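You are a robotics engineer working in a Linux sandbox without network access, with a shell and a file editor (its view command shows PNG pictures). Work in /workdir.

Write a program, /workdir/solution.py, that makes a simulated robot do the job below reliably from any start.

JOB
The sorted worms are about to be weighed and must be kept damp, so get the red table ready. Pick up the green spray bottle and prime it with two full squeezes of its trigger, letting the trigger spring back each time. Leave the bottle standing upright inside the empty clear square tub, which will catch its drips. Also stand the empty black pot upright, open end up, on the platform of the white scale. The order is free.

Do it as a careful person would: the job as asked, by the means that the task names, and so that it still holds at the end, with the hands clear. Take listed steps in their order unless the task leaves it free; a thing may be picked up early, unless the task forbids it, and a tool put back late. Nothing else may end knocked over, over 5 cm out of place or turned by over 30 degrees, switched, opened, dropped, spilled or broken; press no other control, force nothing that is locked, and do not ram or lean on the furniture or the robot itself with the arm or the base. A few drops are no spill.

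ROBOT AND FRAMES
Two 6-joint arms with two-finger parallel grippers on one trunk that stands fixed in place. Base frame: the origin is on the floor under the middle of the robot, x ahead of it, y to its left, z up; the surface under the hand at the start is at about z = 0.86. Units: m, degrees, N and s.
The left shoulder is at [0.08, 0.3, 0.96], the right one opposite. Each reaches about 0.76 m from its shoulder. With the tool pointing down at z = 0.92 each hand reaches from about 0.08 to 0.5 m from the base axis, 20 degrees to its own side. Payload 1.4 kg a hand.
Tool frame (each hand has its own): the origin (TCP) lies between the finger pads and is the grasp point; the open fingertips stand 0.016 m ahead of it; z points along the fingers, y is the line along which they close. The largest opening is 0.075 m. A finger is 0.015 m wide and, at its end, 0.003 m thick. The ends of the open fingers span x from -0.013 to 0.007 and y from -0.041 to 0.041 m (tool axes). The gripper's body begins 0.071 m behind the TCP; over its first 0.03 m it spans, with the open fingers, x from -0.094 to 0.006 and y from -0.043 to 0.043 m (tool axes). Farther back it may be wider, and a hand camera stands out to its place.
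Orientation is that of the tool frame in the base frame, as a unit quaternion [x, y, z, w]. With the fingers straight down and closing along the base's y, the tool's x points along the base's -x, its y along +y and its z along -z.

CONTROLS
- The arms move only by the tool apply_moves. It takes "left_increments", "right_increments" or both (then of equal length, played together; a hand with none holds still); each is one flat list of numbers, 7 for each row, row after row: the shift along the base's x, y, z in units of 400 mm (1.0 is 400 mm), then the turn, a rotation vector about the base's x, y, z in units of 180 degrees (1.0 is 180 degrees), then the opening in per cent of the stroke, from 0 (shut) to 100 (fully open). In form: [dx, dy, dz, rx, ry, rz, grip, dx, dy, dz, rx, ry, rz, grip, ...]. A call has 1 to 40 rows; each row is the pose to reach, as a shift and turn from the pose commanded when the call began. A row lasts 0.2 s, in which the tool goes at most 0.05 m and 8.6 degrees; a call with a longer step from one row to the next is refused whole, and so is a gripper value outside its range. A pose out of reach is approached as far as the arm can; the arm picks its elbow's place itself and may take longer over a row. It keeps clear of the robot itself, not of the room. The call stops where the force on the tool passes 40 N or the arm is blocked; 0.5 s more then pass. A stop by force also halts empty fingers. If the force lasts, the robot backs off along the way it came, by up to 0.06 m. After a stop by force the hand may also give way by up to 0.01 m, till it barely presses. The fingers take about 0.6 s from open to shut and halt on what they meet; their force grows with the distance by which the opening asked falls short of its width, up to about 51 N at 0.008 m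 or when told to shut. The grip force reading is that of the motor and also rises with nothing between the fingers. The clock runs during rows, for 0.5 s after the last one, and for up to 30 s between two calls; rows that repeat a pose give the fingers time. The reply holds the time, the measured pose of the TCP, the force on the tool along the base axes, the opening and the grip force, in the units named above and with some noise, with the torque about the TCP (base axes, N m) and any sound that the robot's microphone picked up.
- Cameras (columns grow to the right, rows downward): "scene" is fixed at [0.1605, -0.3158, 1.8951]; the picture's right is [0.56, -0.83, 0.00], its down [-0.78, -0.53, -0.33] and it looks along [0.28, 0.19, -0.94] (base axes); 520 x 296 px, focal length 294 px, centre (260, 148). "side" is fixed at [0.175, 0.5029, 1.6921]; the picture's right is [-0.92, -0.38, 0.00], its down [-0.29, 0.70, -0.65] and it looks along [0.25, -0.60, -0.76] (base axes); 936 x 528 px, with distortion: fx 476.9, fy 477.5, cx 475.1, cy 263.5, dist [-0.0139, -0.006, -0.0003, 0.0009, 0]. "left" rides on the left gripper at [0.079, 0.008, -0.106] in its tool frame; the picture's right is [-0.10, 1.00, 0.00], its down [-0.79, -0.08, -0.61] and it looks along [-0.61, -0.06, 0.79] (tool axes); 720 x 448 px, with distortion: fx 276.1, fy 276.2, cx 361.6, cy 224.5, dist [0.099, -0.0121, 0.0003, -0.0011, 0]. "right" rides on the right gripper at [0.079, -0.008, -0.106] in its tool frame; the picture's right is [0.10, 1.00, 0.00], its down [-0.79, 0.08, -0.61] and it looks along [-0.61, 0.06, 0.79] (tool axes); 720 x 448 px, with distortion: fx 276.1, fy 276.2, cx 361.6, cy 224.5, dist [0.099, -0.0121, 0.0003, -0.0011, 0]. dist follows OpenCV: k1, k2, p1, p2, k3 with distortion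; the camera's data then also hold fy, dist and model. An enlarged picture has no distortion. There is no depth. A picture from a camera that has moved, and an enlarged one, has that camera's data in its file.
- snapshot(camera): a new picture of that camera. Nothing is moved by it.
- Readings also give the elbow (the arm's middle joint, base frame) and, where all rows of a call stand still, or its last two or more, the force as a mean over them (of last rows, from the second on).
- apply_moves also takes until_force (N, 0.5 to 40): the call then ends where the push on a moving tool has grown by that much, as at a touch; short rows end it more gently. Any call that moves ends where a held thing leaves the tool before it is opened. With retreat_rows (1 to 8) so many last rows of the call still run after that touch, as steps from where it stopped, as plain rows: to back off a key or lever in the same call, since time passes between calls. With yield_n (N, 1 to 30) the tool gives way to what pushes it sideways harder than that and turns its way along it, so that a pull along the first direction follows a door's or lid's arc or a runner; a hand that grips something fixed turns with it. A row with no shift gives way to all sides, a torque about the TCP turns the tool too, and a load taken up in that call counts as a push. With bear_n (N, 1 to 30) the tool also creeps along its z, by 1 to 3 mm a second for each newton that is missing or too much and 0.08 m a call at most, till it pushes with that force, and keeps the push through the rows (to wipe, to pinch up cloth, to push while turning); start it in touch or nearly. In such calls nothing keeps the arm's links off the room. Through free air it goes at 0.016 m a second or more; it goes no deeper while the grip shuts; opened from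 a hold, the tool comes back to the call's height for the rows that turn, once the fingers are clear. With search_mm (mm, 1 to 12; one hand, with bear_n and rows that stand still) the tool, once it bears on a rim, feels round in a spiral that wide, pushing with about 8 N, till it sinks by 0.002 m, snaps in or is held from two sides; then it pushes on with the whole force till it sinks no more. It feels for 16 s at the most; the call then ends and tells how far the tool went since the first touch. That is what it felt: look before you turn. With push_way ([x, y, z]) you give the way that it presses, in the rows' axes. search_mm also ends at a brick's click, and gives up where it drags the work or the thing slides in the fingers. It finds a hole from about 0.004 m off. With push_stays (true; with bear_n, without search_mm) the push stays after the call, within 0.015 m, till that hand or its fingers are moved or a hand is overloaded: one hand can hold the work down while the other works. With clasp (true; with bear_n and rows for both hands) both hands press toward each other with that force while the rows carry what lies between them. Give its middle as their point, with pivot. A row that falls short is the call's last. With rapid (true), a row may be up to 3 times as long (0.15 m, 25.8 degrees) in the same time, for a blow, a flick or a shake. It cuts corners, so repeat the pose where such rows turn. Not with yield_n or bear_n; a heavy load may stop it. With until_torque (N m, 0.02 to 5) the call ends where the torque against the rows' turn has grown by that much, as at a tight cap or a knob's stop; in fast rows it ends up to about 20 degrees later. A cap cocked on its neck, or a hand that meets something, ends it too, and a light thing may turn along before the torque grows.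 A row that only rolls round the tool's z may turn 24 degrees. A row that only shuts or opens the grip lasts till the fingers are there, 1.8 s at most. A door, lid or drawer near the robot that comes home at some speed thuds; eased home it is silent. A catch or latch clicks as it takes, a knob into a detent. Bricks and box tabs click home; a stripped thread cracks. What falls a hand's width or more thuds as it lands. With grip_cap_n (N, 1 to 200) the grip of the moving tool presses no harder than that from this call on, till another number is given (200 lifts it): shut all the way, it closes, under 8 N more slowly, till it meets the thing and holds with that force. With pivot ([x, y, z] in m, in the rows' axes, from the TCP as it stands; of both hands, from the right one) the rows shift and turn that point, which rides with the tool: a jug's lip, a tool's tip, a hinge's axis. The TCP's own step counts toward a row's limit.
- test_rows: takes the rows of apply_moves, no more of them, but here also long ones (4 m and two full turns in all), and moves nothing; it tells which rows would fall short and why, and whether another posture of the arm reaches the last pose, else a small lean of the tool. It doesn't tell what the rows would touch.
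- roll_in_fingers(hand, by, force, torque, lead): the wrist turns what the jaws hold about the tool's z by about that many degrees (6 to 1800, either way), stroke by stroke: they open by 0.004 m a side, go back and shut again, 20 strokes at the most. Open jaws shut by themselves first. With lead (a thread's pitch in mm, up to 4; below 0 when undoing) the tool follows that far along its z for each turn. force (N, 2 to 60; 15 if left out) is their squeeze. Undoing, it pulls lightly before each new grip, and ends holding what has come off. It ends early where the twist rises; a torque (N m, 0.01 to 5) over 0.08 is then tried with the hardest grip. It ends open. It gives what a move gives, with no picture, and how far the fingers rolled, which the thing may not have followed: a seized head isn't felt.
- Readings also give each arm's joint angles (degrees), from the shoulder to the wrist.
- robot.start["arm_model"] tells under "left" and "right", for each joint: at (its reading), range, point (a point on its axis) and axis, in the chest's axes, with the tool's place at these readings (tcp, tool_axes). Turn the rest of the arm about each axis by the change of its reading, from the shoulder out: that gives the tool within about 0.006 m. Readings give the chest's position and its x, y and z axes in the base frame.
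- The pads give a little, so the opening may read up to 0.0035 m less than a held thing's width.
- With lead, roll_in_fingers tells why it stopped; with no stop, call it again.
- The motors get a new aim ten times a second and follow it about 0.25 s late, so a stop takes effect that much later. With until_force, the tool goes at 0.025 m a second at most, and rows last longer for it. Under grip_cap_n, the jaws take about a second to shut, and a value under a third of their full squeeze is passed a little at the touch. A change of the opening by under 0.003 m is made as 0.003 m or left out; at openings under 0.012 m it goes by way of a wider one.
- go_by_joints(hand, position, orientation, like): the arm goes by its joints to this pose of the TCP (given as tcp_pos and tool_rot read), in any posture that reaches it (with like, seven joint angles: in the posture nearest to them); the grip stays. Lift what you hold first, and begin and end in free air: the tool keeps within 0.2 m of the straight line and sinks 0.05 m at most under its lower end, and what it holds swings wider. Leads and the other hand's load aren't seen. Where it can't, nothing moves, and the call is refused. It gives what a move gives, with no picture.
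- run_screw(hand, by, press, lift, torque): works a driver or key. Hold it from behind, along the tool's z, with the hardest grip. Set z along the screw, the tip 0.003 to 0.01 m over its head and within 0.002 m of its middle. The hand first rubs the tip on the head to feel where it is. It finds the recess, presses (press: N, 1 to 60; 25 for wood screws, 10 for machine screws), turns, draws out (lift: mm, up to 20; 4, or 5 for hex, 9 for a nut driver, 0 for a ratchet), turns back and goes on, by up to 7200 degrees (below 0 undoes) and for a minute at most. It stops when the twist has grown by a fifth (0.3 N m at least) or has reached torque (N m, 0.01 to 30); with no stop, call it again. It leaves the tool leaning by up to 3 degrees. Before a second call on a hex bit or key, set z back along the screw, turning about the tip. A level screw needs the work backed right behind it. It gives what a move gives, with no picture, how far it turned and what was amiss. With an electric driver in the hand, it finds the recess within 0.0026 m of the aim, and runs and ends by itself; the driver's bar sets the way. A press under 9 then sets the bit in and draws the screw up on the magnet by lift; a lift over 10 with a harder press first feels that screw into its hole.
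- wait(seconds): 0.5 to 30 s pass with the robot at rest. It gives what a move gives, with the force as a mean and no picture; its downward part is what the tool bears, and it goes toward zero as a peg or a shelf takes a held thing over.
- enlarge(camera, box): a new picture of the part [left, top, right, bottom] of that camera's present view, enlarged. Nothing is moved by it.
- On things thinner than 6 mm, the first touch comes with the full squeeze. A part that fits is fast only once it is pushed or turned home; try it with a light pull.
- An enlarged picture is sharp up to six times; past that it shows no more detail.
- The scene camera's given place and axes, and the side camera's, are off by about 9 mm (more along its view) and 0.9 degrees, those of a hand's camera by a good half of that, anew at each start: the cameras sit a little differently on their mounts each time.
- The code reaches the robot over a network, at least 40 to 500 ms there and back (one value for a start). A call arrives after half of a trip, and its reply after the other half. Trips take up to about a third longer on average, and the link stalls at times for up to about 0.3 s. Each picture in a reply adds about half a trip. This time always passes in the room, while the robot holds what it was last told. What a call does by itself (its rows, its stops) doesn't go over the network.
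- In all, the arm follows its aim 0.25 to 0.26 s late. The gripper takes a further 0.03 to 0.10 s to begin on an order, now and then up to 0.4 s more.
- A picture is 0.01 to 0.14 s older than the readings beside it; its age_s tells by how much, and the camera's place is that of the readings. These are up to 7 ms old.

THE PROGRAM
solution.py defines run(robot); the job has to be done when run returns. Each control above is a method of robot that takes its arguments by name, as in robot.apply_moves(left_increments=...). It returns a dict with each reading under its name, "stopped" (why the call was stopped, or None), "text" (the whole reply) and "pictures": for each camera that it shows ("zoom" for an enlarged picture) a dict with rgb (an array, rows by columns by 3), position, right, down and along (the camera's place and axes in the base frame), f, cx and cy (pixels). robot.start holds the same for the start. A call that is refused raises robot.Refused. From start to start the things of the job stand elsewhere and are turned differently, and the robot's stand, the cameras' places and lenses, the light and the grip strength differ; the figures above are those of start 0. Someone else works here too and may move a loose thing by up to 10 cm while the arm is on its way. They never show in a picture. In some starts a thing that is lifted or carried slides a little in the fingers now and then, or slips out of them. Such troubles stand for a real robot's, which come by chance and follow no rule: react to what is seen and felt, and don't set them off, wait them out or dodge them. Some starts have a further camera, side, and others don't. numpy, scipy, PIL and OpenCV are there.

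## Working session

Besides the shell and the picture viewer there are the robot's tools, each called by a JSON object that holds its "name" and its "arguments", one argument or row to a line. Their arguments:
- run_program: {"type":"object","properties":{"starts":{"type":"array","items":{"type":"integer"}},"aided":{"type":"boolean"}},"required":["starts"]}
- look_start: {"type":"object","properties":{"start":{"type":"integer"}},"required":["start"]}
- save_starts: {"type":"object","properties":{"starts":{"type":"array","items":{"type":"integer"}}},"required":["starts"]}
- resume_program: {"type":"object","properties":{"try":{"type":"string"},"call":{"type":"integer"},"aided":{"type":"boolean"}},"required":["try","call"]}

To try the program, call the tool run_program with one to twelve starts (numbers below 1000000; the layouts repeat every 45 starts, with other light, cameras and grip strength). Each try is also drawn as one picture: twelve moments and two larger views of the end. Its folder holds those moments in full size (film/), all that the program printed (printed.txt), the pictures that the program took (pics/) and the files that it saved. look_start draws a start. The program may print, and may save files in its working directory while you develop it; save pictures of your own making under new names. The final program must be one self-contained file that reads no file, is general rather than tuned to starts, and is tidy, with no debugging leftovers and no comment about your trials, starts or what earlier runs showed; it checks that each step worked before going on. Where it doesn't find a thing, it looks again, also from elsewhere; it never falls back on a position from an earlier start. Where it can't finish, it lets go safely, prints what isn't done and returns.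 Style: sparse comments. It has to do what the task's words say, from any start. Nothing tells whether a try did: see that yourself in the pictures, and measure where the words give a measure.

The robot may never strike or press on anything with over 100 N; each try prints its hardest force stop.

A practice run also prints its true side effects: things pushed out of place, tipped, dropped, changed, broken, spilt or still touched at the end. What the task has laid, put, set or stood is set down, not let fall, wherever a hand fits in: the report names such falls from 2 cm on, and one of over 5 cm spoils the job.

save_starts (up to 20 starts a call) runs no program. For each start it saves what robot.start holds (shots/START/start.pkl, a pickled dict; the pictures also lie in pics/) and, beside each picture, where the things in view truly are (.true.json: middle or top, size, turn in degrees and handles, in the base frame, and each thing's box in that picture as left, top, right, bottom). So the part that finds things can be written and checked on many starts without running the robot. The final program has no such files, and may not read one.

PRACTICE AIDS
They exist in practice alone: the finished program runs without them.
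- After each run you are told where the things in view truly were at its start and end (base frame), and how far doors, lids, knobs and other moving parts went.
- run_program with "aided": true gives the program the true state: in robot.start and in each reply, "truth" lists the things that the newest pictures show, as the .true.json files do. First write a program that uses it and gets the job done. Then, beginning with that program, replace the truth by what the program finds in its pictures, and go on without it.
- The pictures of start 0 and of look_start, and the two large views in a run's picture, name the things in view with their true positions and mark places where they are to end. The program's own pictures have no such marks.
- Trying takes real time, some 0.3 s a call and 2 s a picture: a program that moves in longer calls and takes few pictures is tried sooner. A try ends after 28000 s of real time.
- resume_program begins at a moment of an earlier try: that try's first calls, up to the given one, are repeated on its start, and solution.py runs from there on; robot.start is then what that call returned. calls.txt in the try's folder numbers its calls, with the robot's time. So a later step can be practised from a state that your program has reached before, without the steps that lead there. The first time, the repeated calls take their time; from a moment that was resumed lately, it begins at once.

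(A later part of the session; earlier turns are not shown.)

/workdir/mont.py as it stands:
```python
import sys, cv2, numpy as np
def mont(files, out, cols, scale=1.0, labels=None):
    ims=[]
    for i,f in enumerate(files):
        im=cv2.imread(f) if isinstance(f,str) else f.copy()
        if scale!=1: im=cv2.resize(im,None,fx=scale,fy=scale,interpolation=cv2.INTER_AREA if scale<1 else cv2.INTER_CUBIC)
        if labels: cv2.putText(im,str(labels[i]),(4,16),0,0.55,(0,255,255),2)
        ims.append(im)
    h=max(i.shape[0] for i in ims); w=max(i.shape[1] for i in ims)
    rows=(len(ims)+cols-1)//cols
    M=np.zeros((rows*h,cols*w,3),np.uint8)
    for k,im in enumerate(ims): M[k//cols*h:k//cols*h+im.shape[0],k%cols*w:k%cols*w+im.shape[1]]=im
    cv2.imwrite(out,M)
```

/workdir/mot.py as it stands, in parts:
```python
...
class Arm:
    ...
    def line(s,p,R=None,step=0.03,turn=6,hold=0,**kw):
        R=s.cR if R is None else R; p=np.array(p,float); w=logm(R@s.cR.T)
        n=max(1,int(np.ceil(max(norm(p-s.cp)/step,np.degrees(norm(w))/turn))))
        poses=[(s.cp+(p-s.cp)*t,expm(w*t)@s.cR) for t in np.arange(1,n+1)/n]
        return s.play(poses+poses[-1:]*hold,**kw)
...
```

View /workdir/view/m_scene.png

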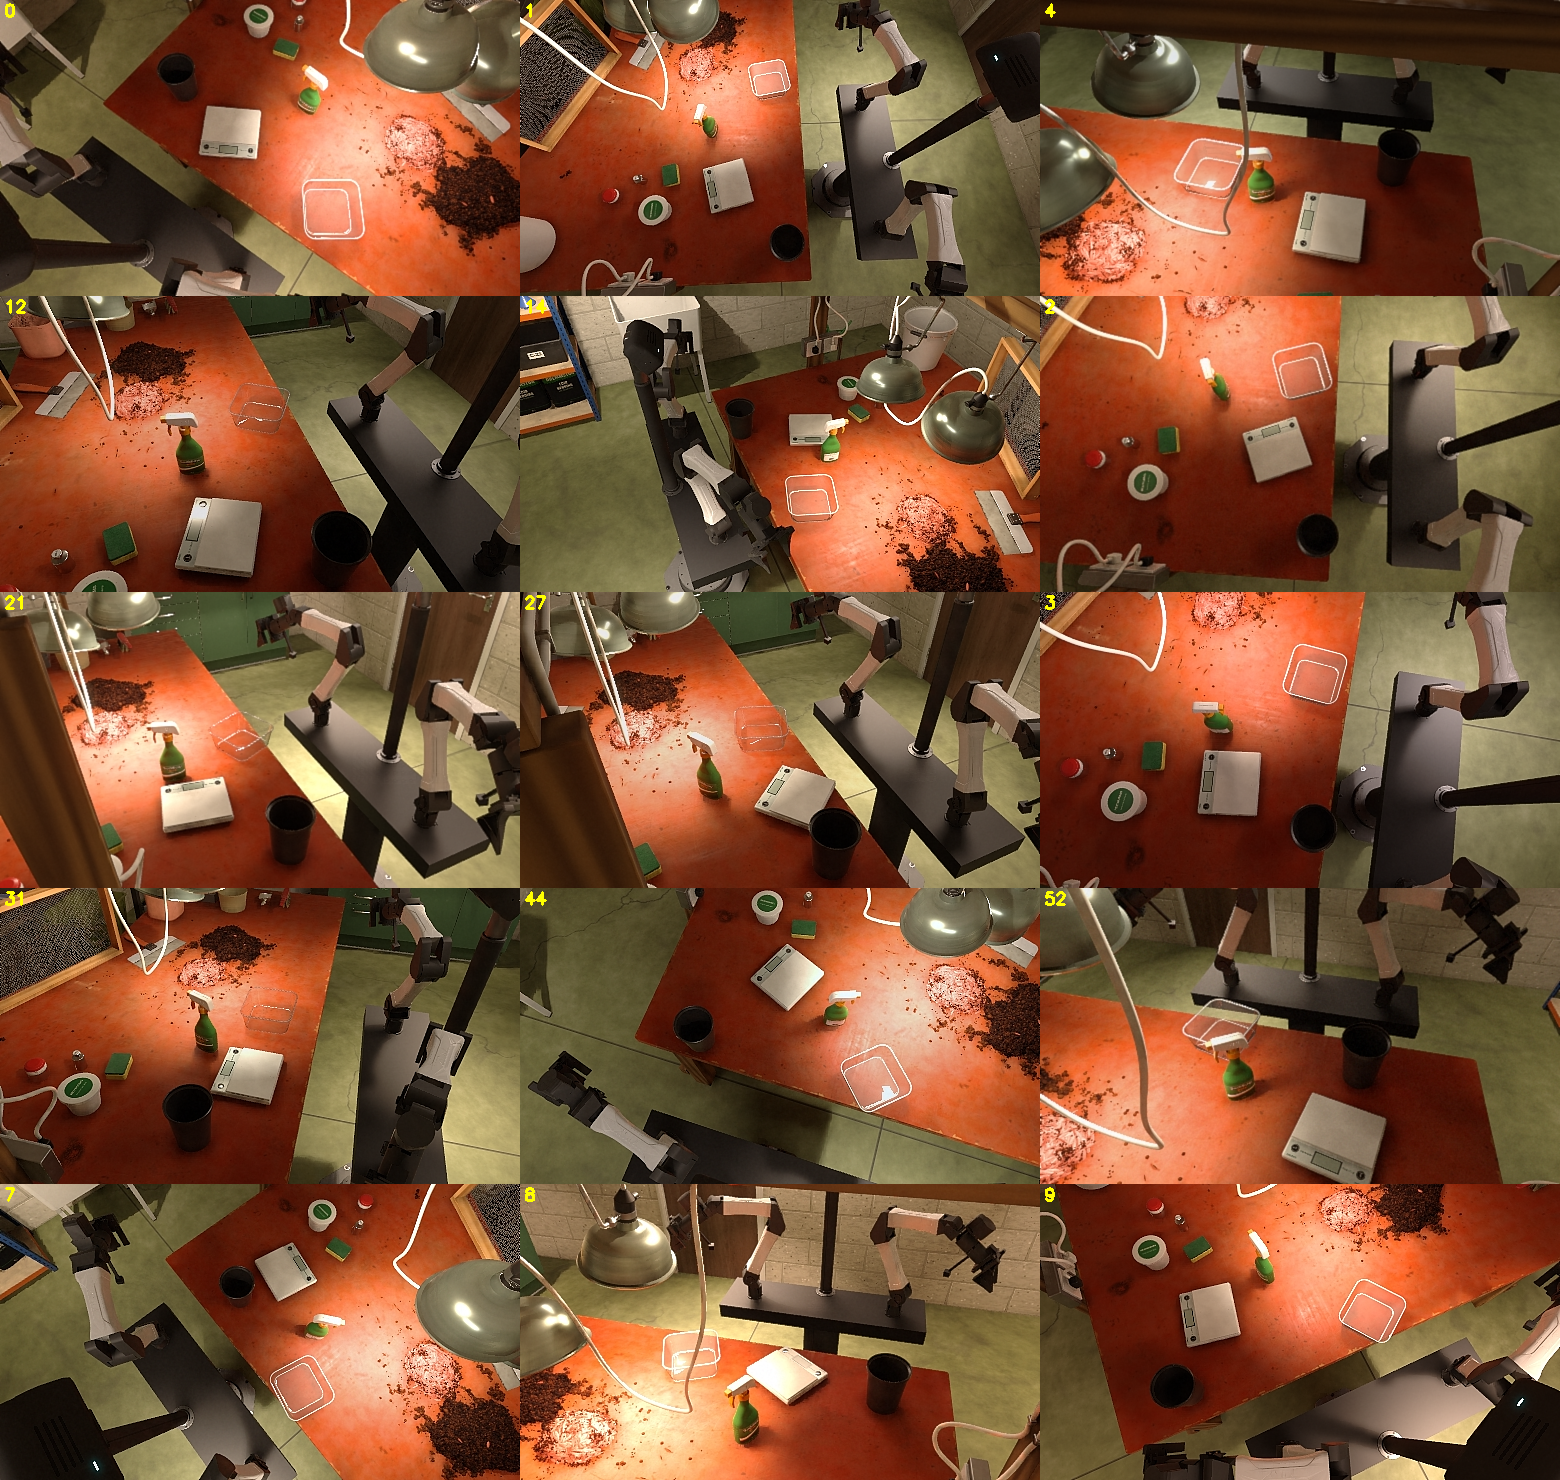

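View /workdir/view/m_head.png

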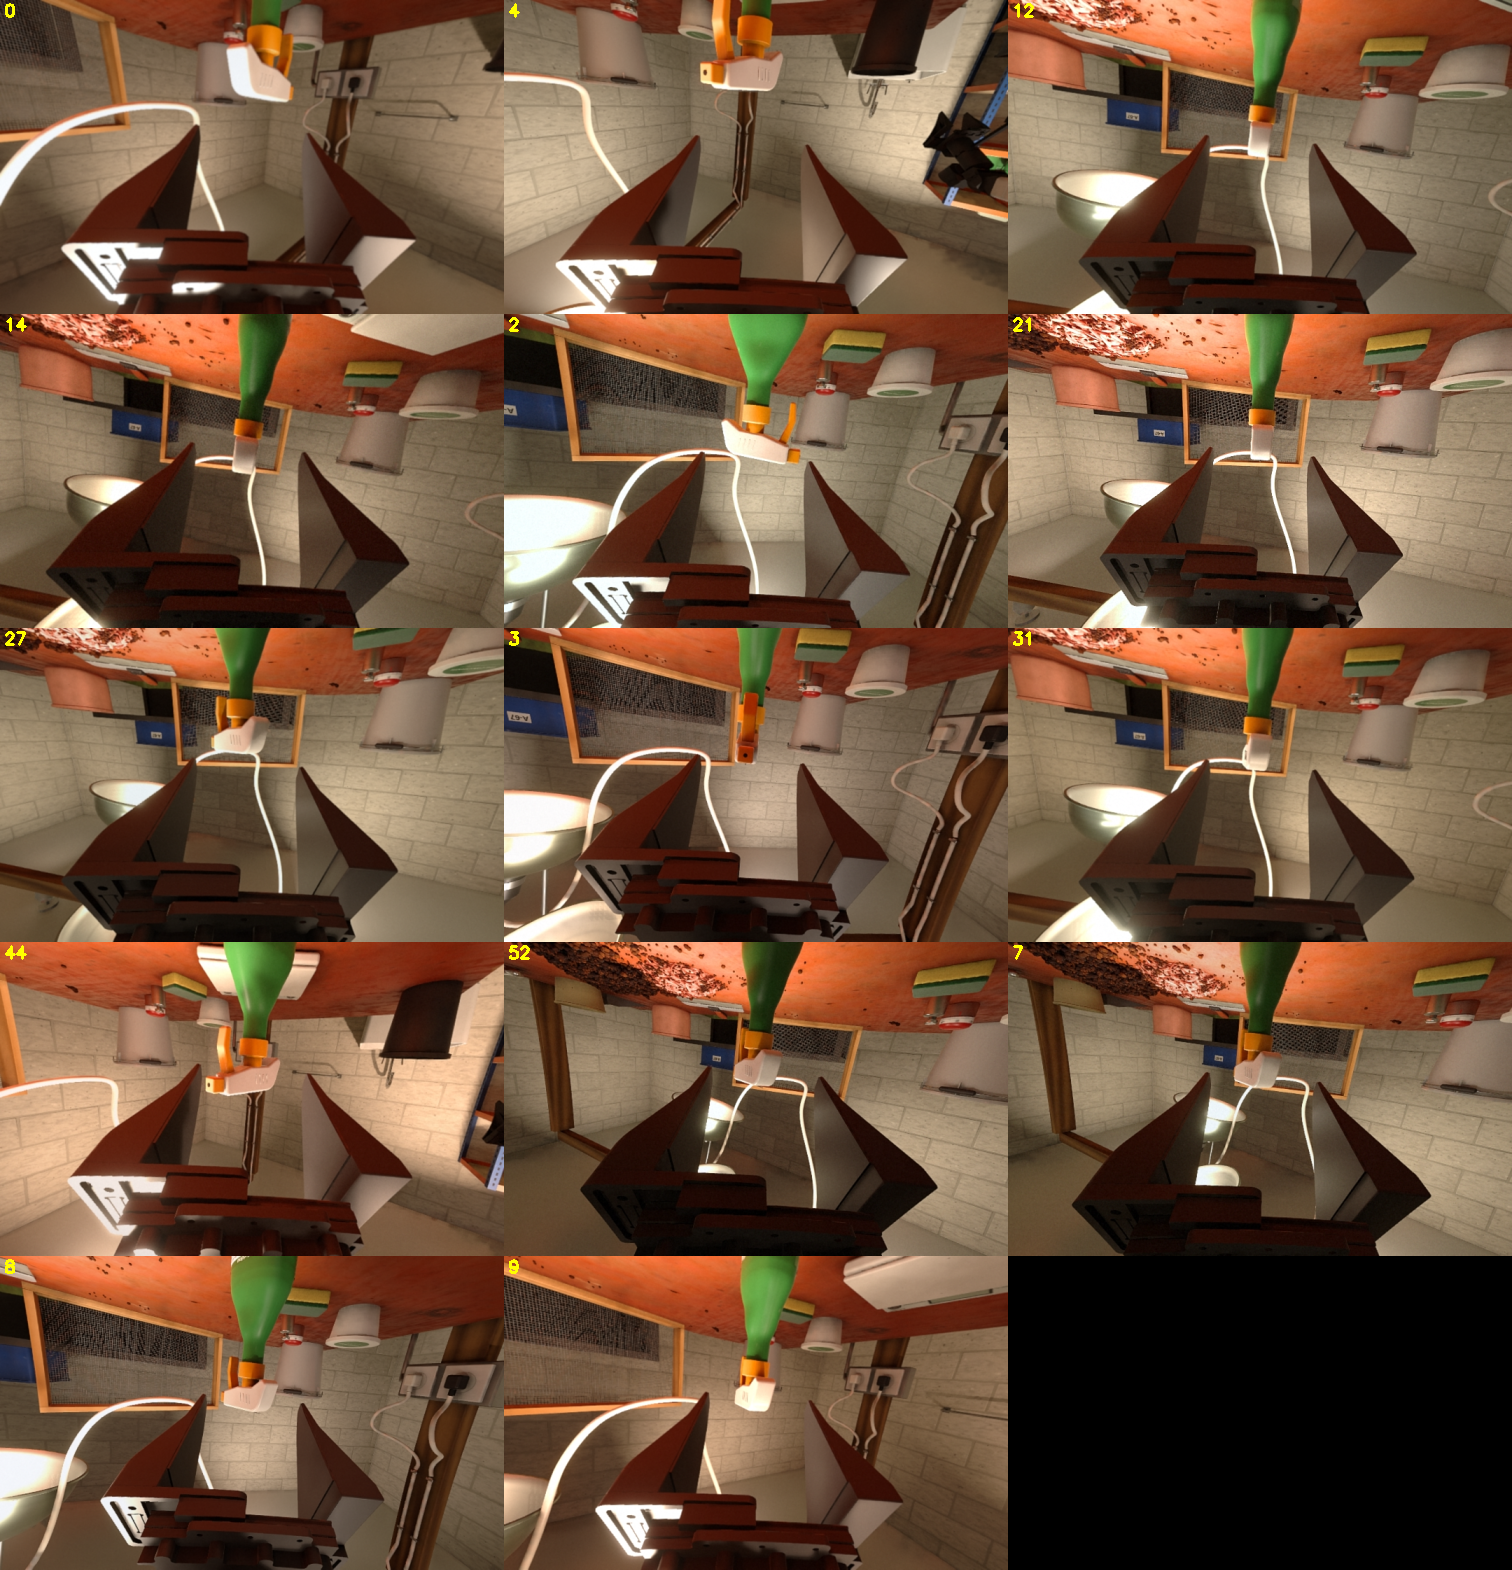

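View /workdir/view/m_neck.png

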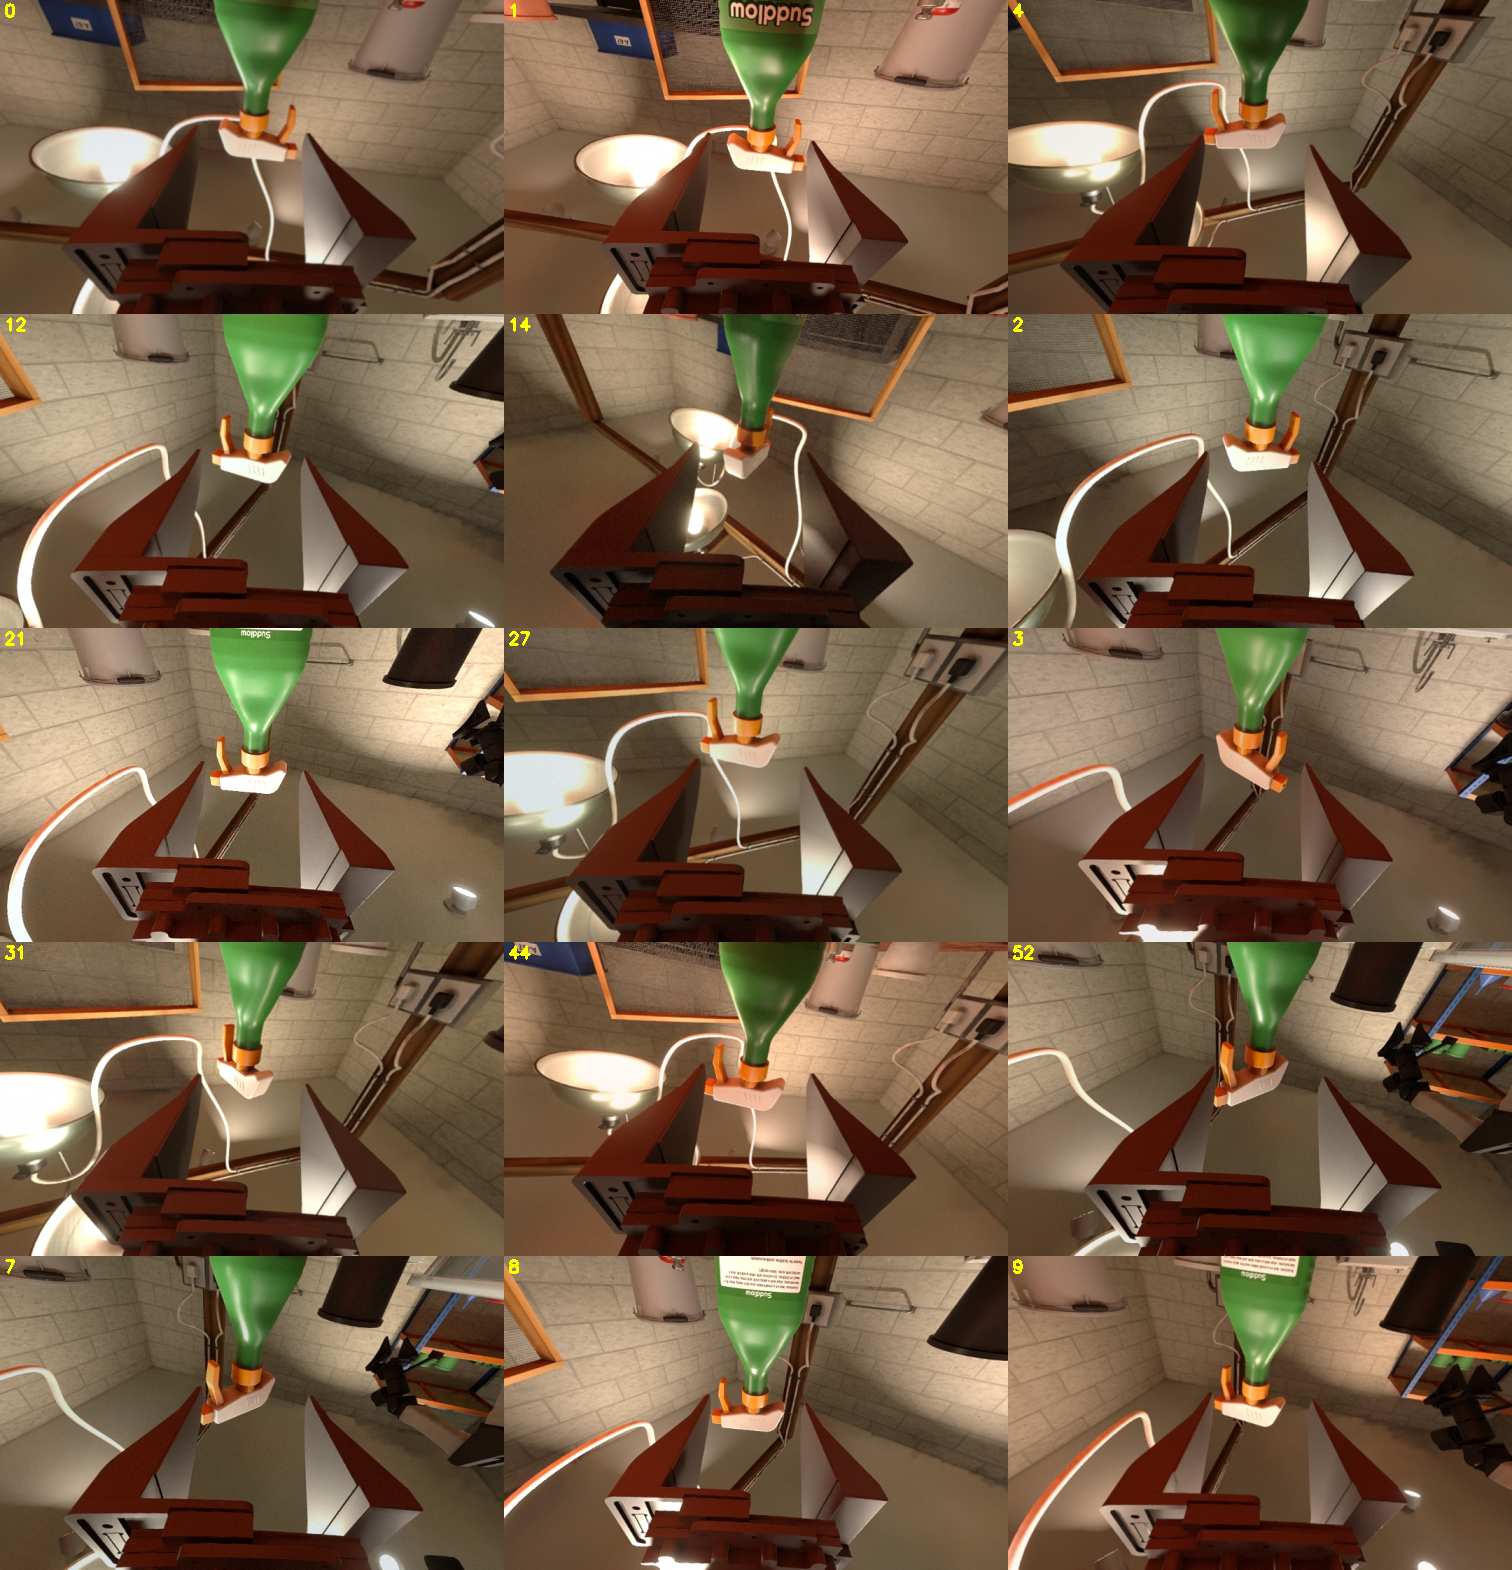

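View /workdir/view/m_pot.png

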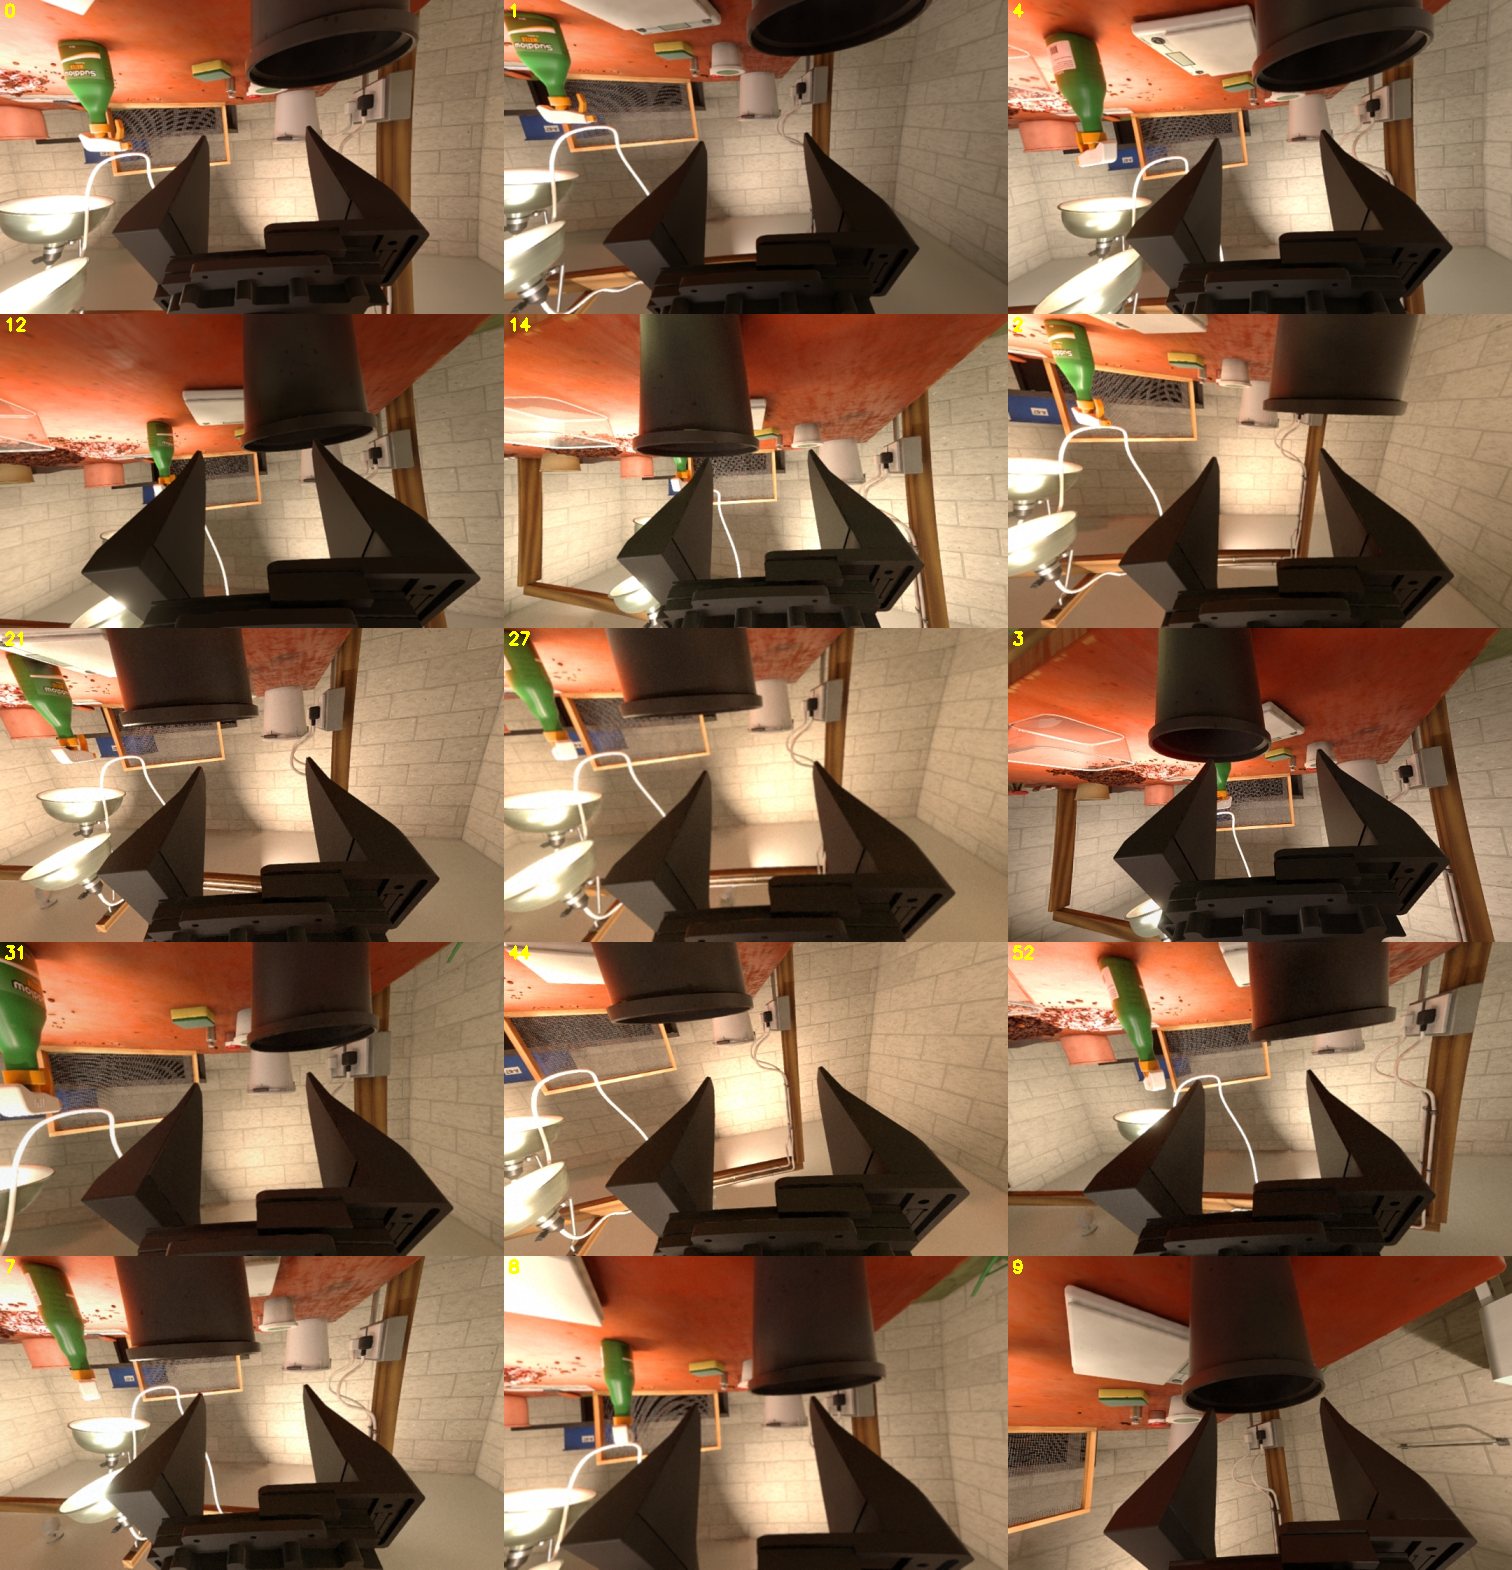

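```bash
cd /workdir; ls shots/0 shots/0/pics; python3 - <<'E'
from mont import mont
mont([f'shots/{n}/pics/000_{h}.png' for n in (1,2,3,4,6,7,8,9) for h in('left','right')],'view/a.png',4,0.55)
E
```

```text
shots/0:
pics
start.pkl

shots/0/pics:
000_left.json
000_left.png
000_left.true.json
000_right.json
000_right.png
000_right.true.json
000_scene.json
000_scene.png
000_scene.true.json
000_side.json
000_side.png
000_side.true.json
```

View /workdir/view/a.png

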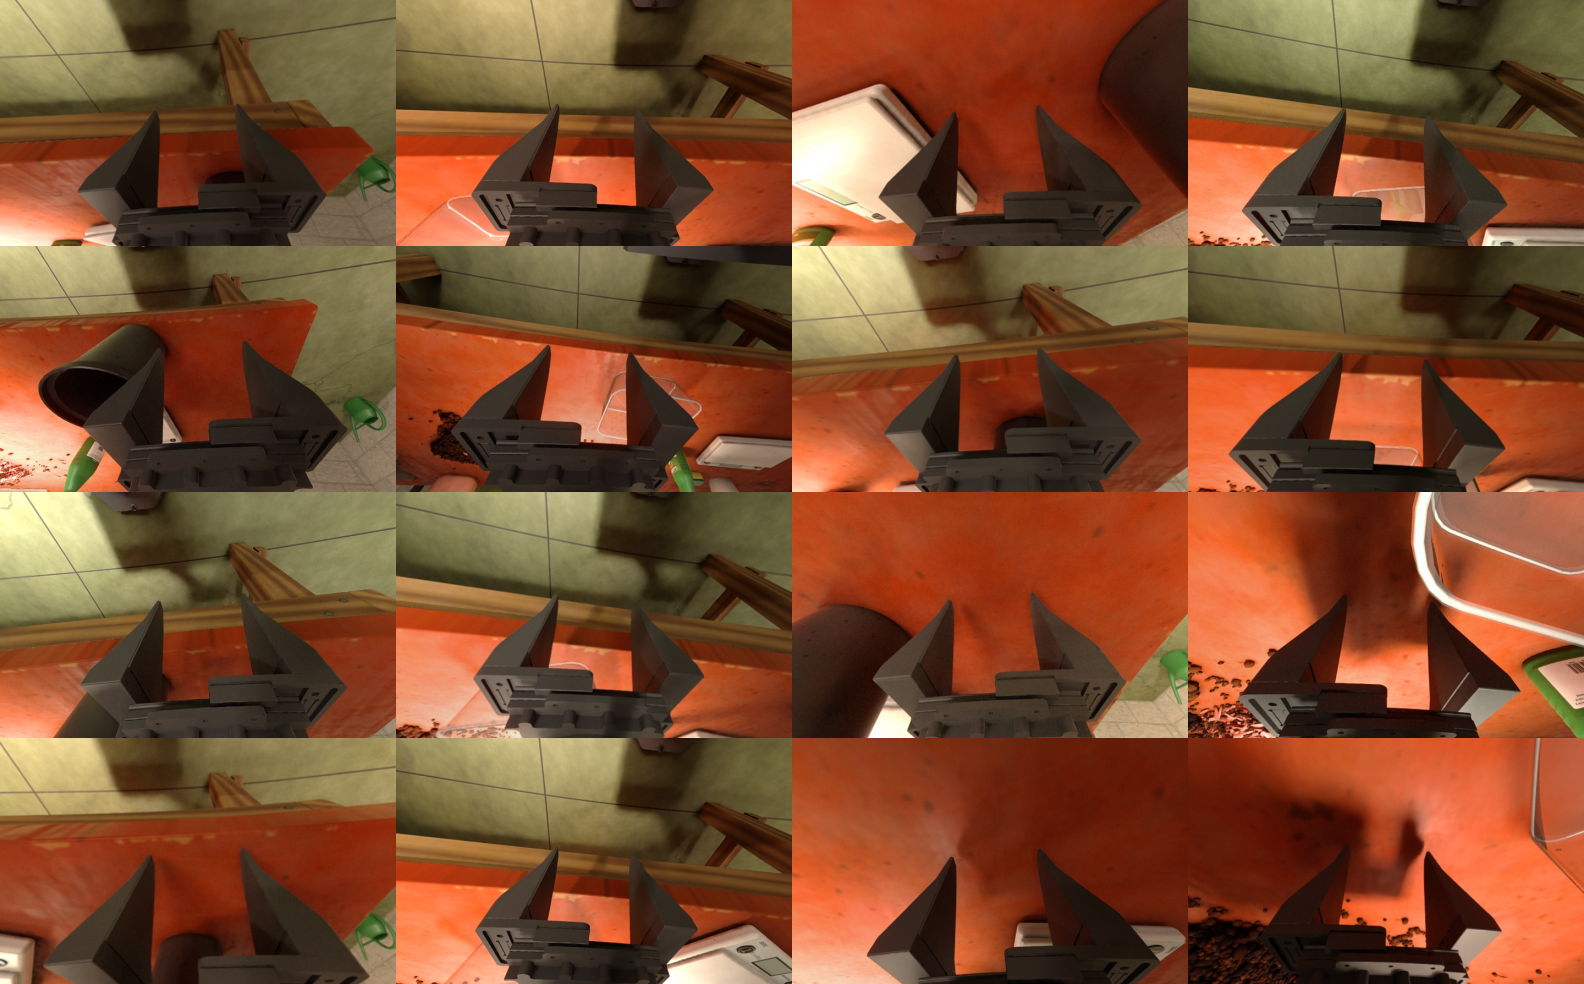

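```bash
cd /workdir; python3 - <<'E'
import cv2, numpy as np
im=cv2.imread('shots/7/pics/000_left.png')
x0,y0,x1,y1=130,170,640,448; k=3
c=cv2.resize(im[y0:y1,x0:x1],None,fx=k,fy=k,interpolation=cv2.INTER_CUBIC)
c=np.clip(255*(c/255.)**0.7,0,255).astype(np.uint8)
for x in range(140,640,20):
    cv2.line(c,((x-x0)*k+1,0),((x-x0)*k+1,8),(255,255,0),1); cv2.putText(c,str(x),((x-x0)*k-12,22),0,0.4,(255,255,0),1)
    for y in range(180,448,20): cv2.circle(c,((x-x0)*k+1,(y-y0)*k+1),1,(255,255,0),-1)
for y in range(180,448,20): cv2.putText(c,str(y),(0,(y-y0)*k+4),0,0.4,(255,255,0),1)
cv2.imwrite('view/a.png',c)
E
cat shots/7/pics/000_left.json
```

```text
{"position": [0.3004, 0.4158, 0.9939], "right": [0.0986, 0.9951, 0.0086], "down": [0.7828, -0.0829, 0.6167], "along": [0.6143, -0.0542, -0.7872], "f": 276.1, "cx": 361.6, "cy": 224.5, "fy": 276.2, "dist": [0.099, -0.0121, 0.0003, -0.0011, 0], "model": "radial", "age_s": 0.043}
```

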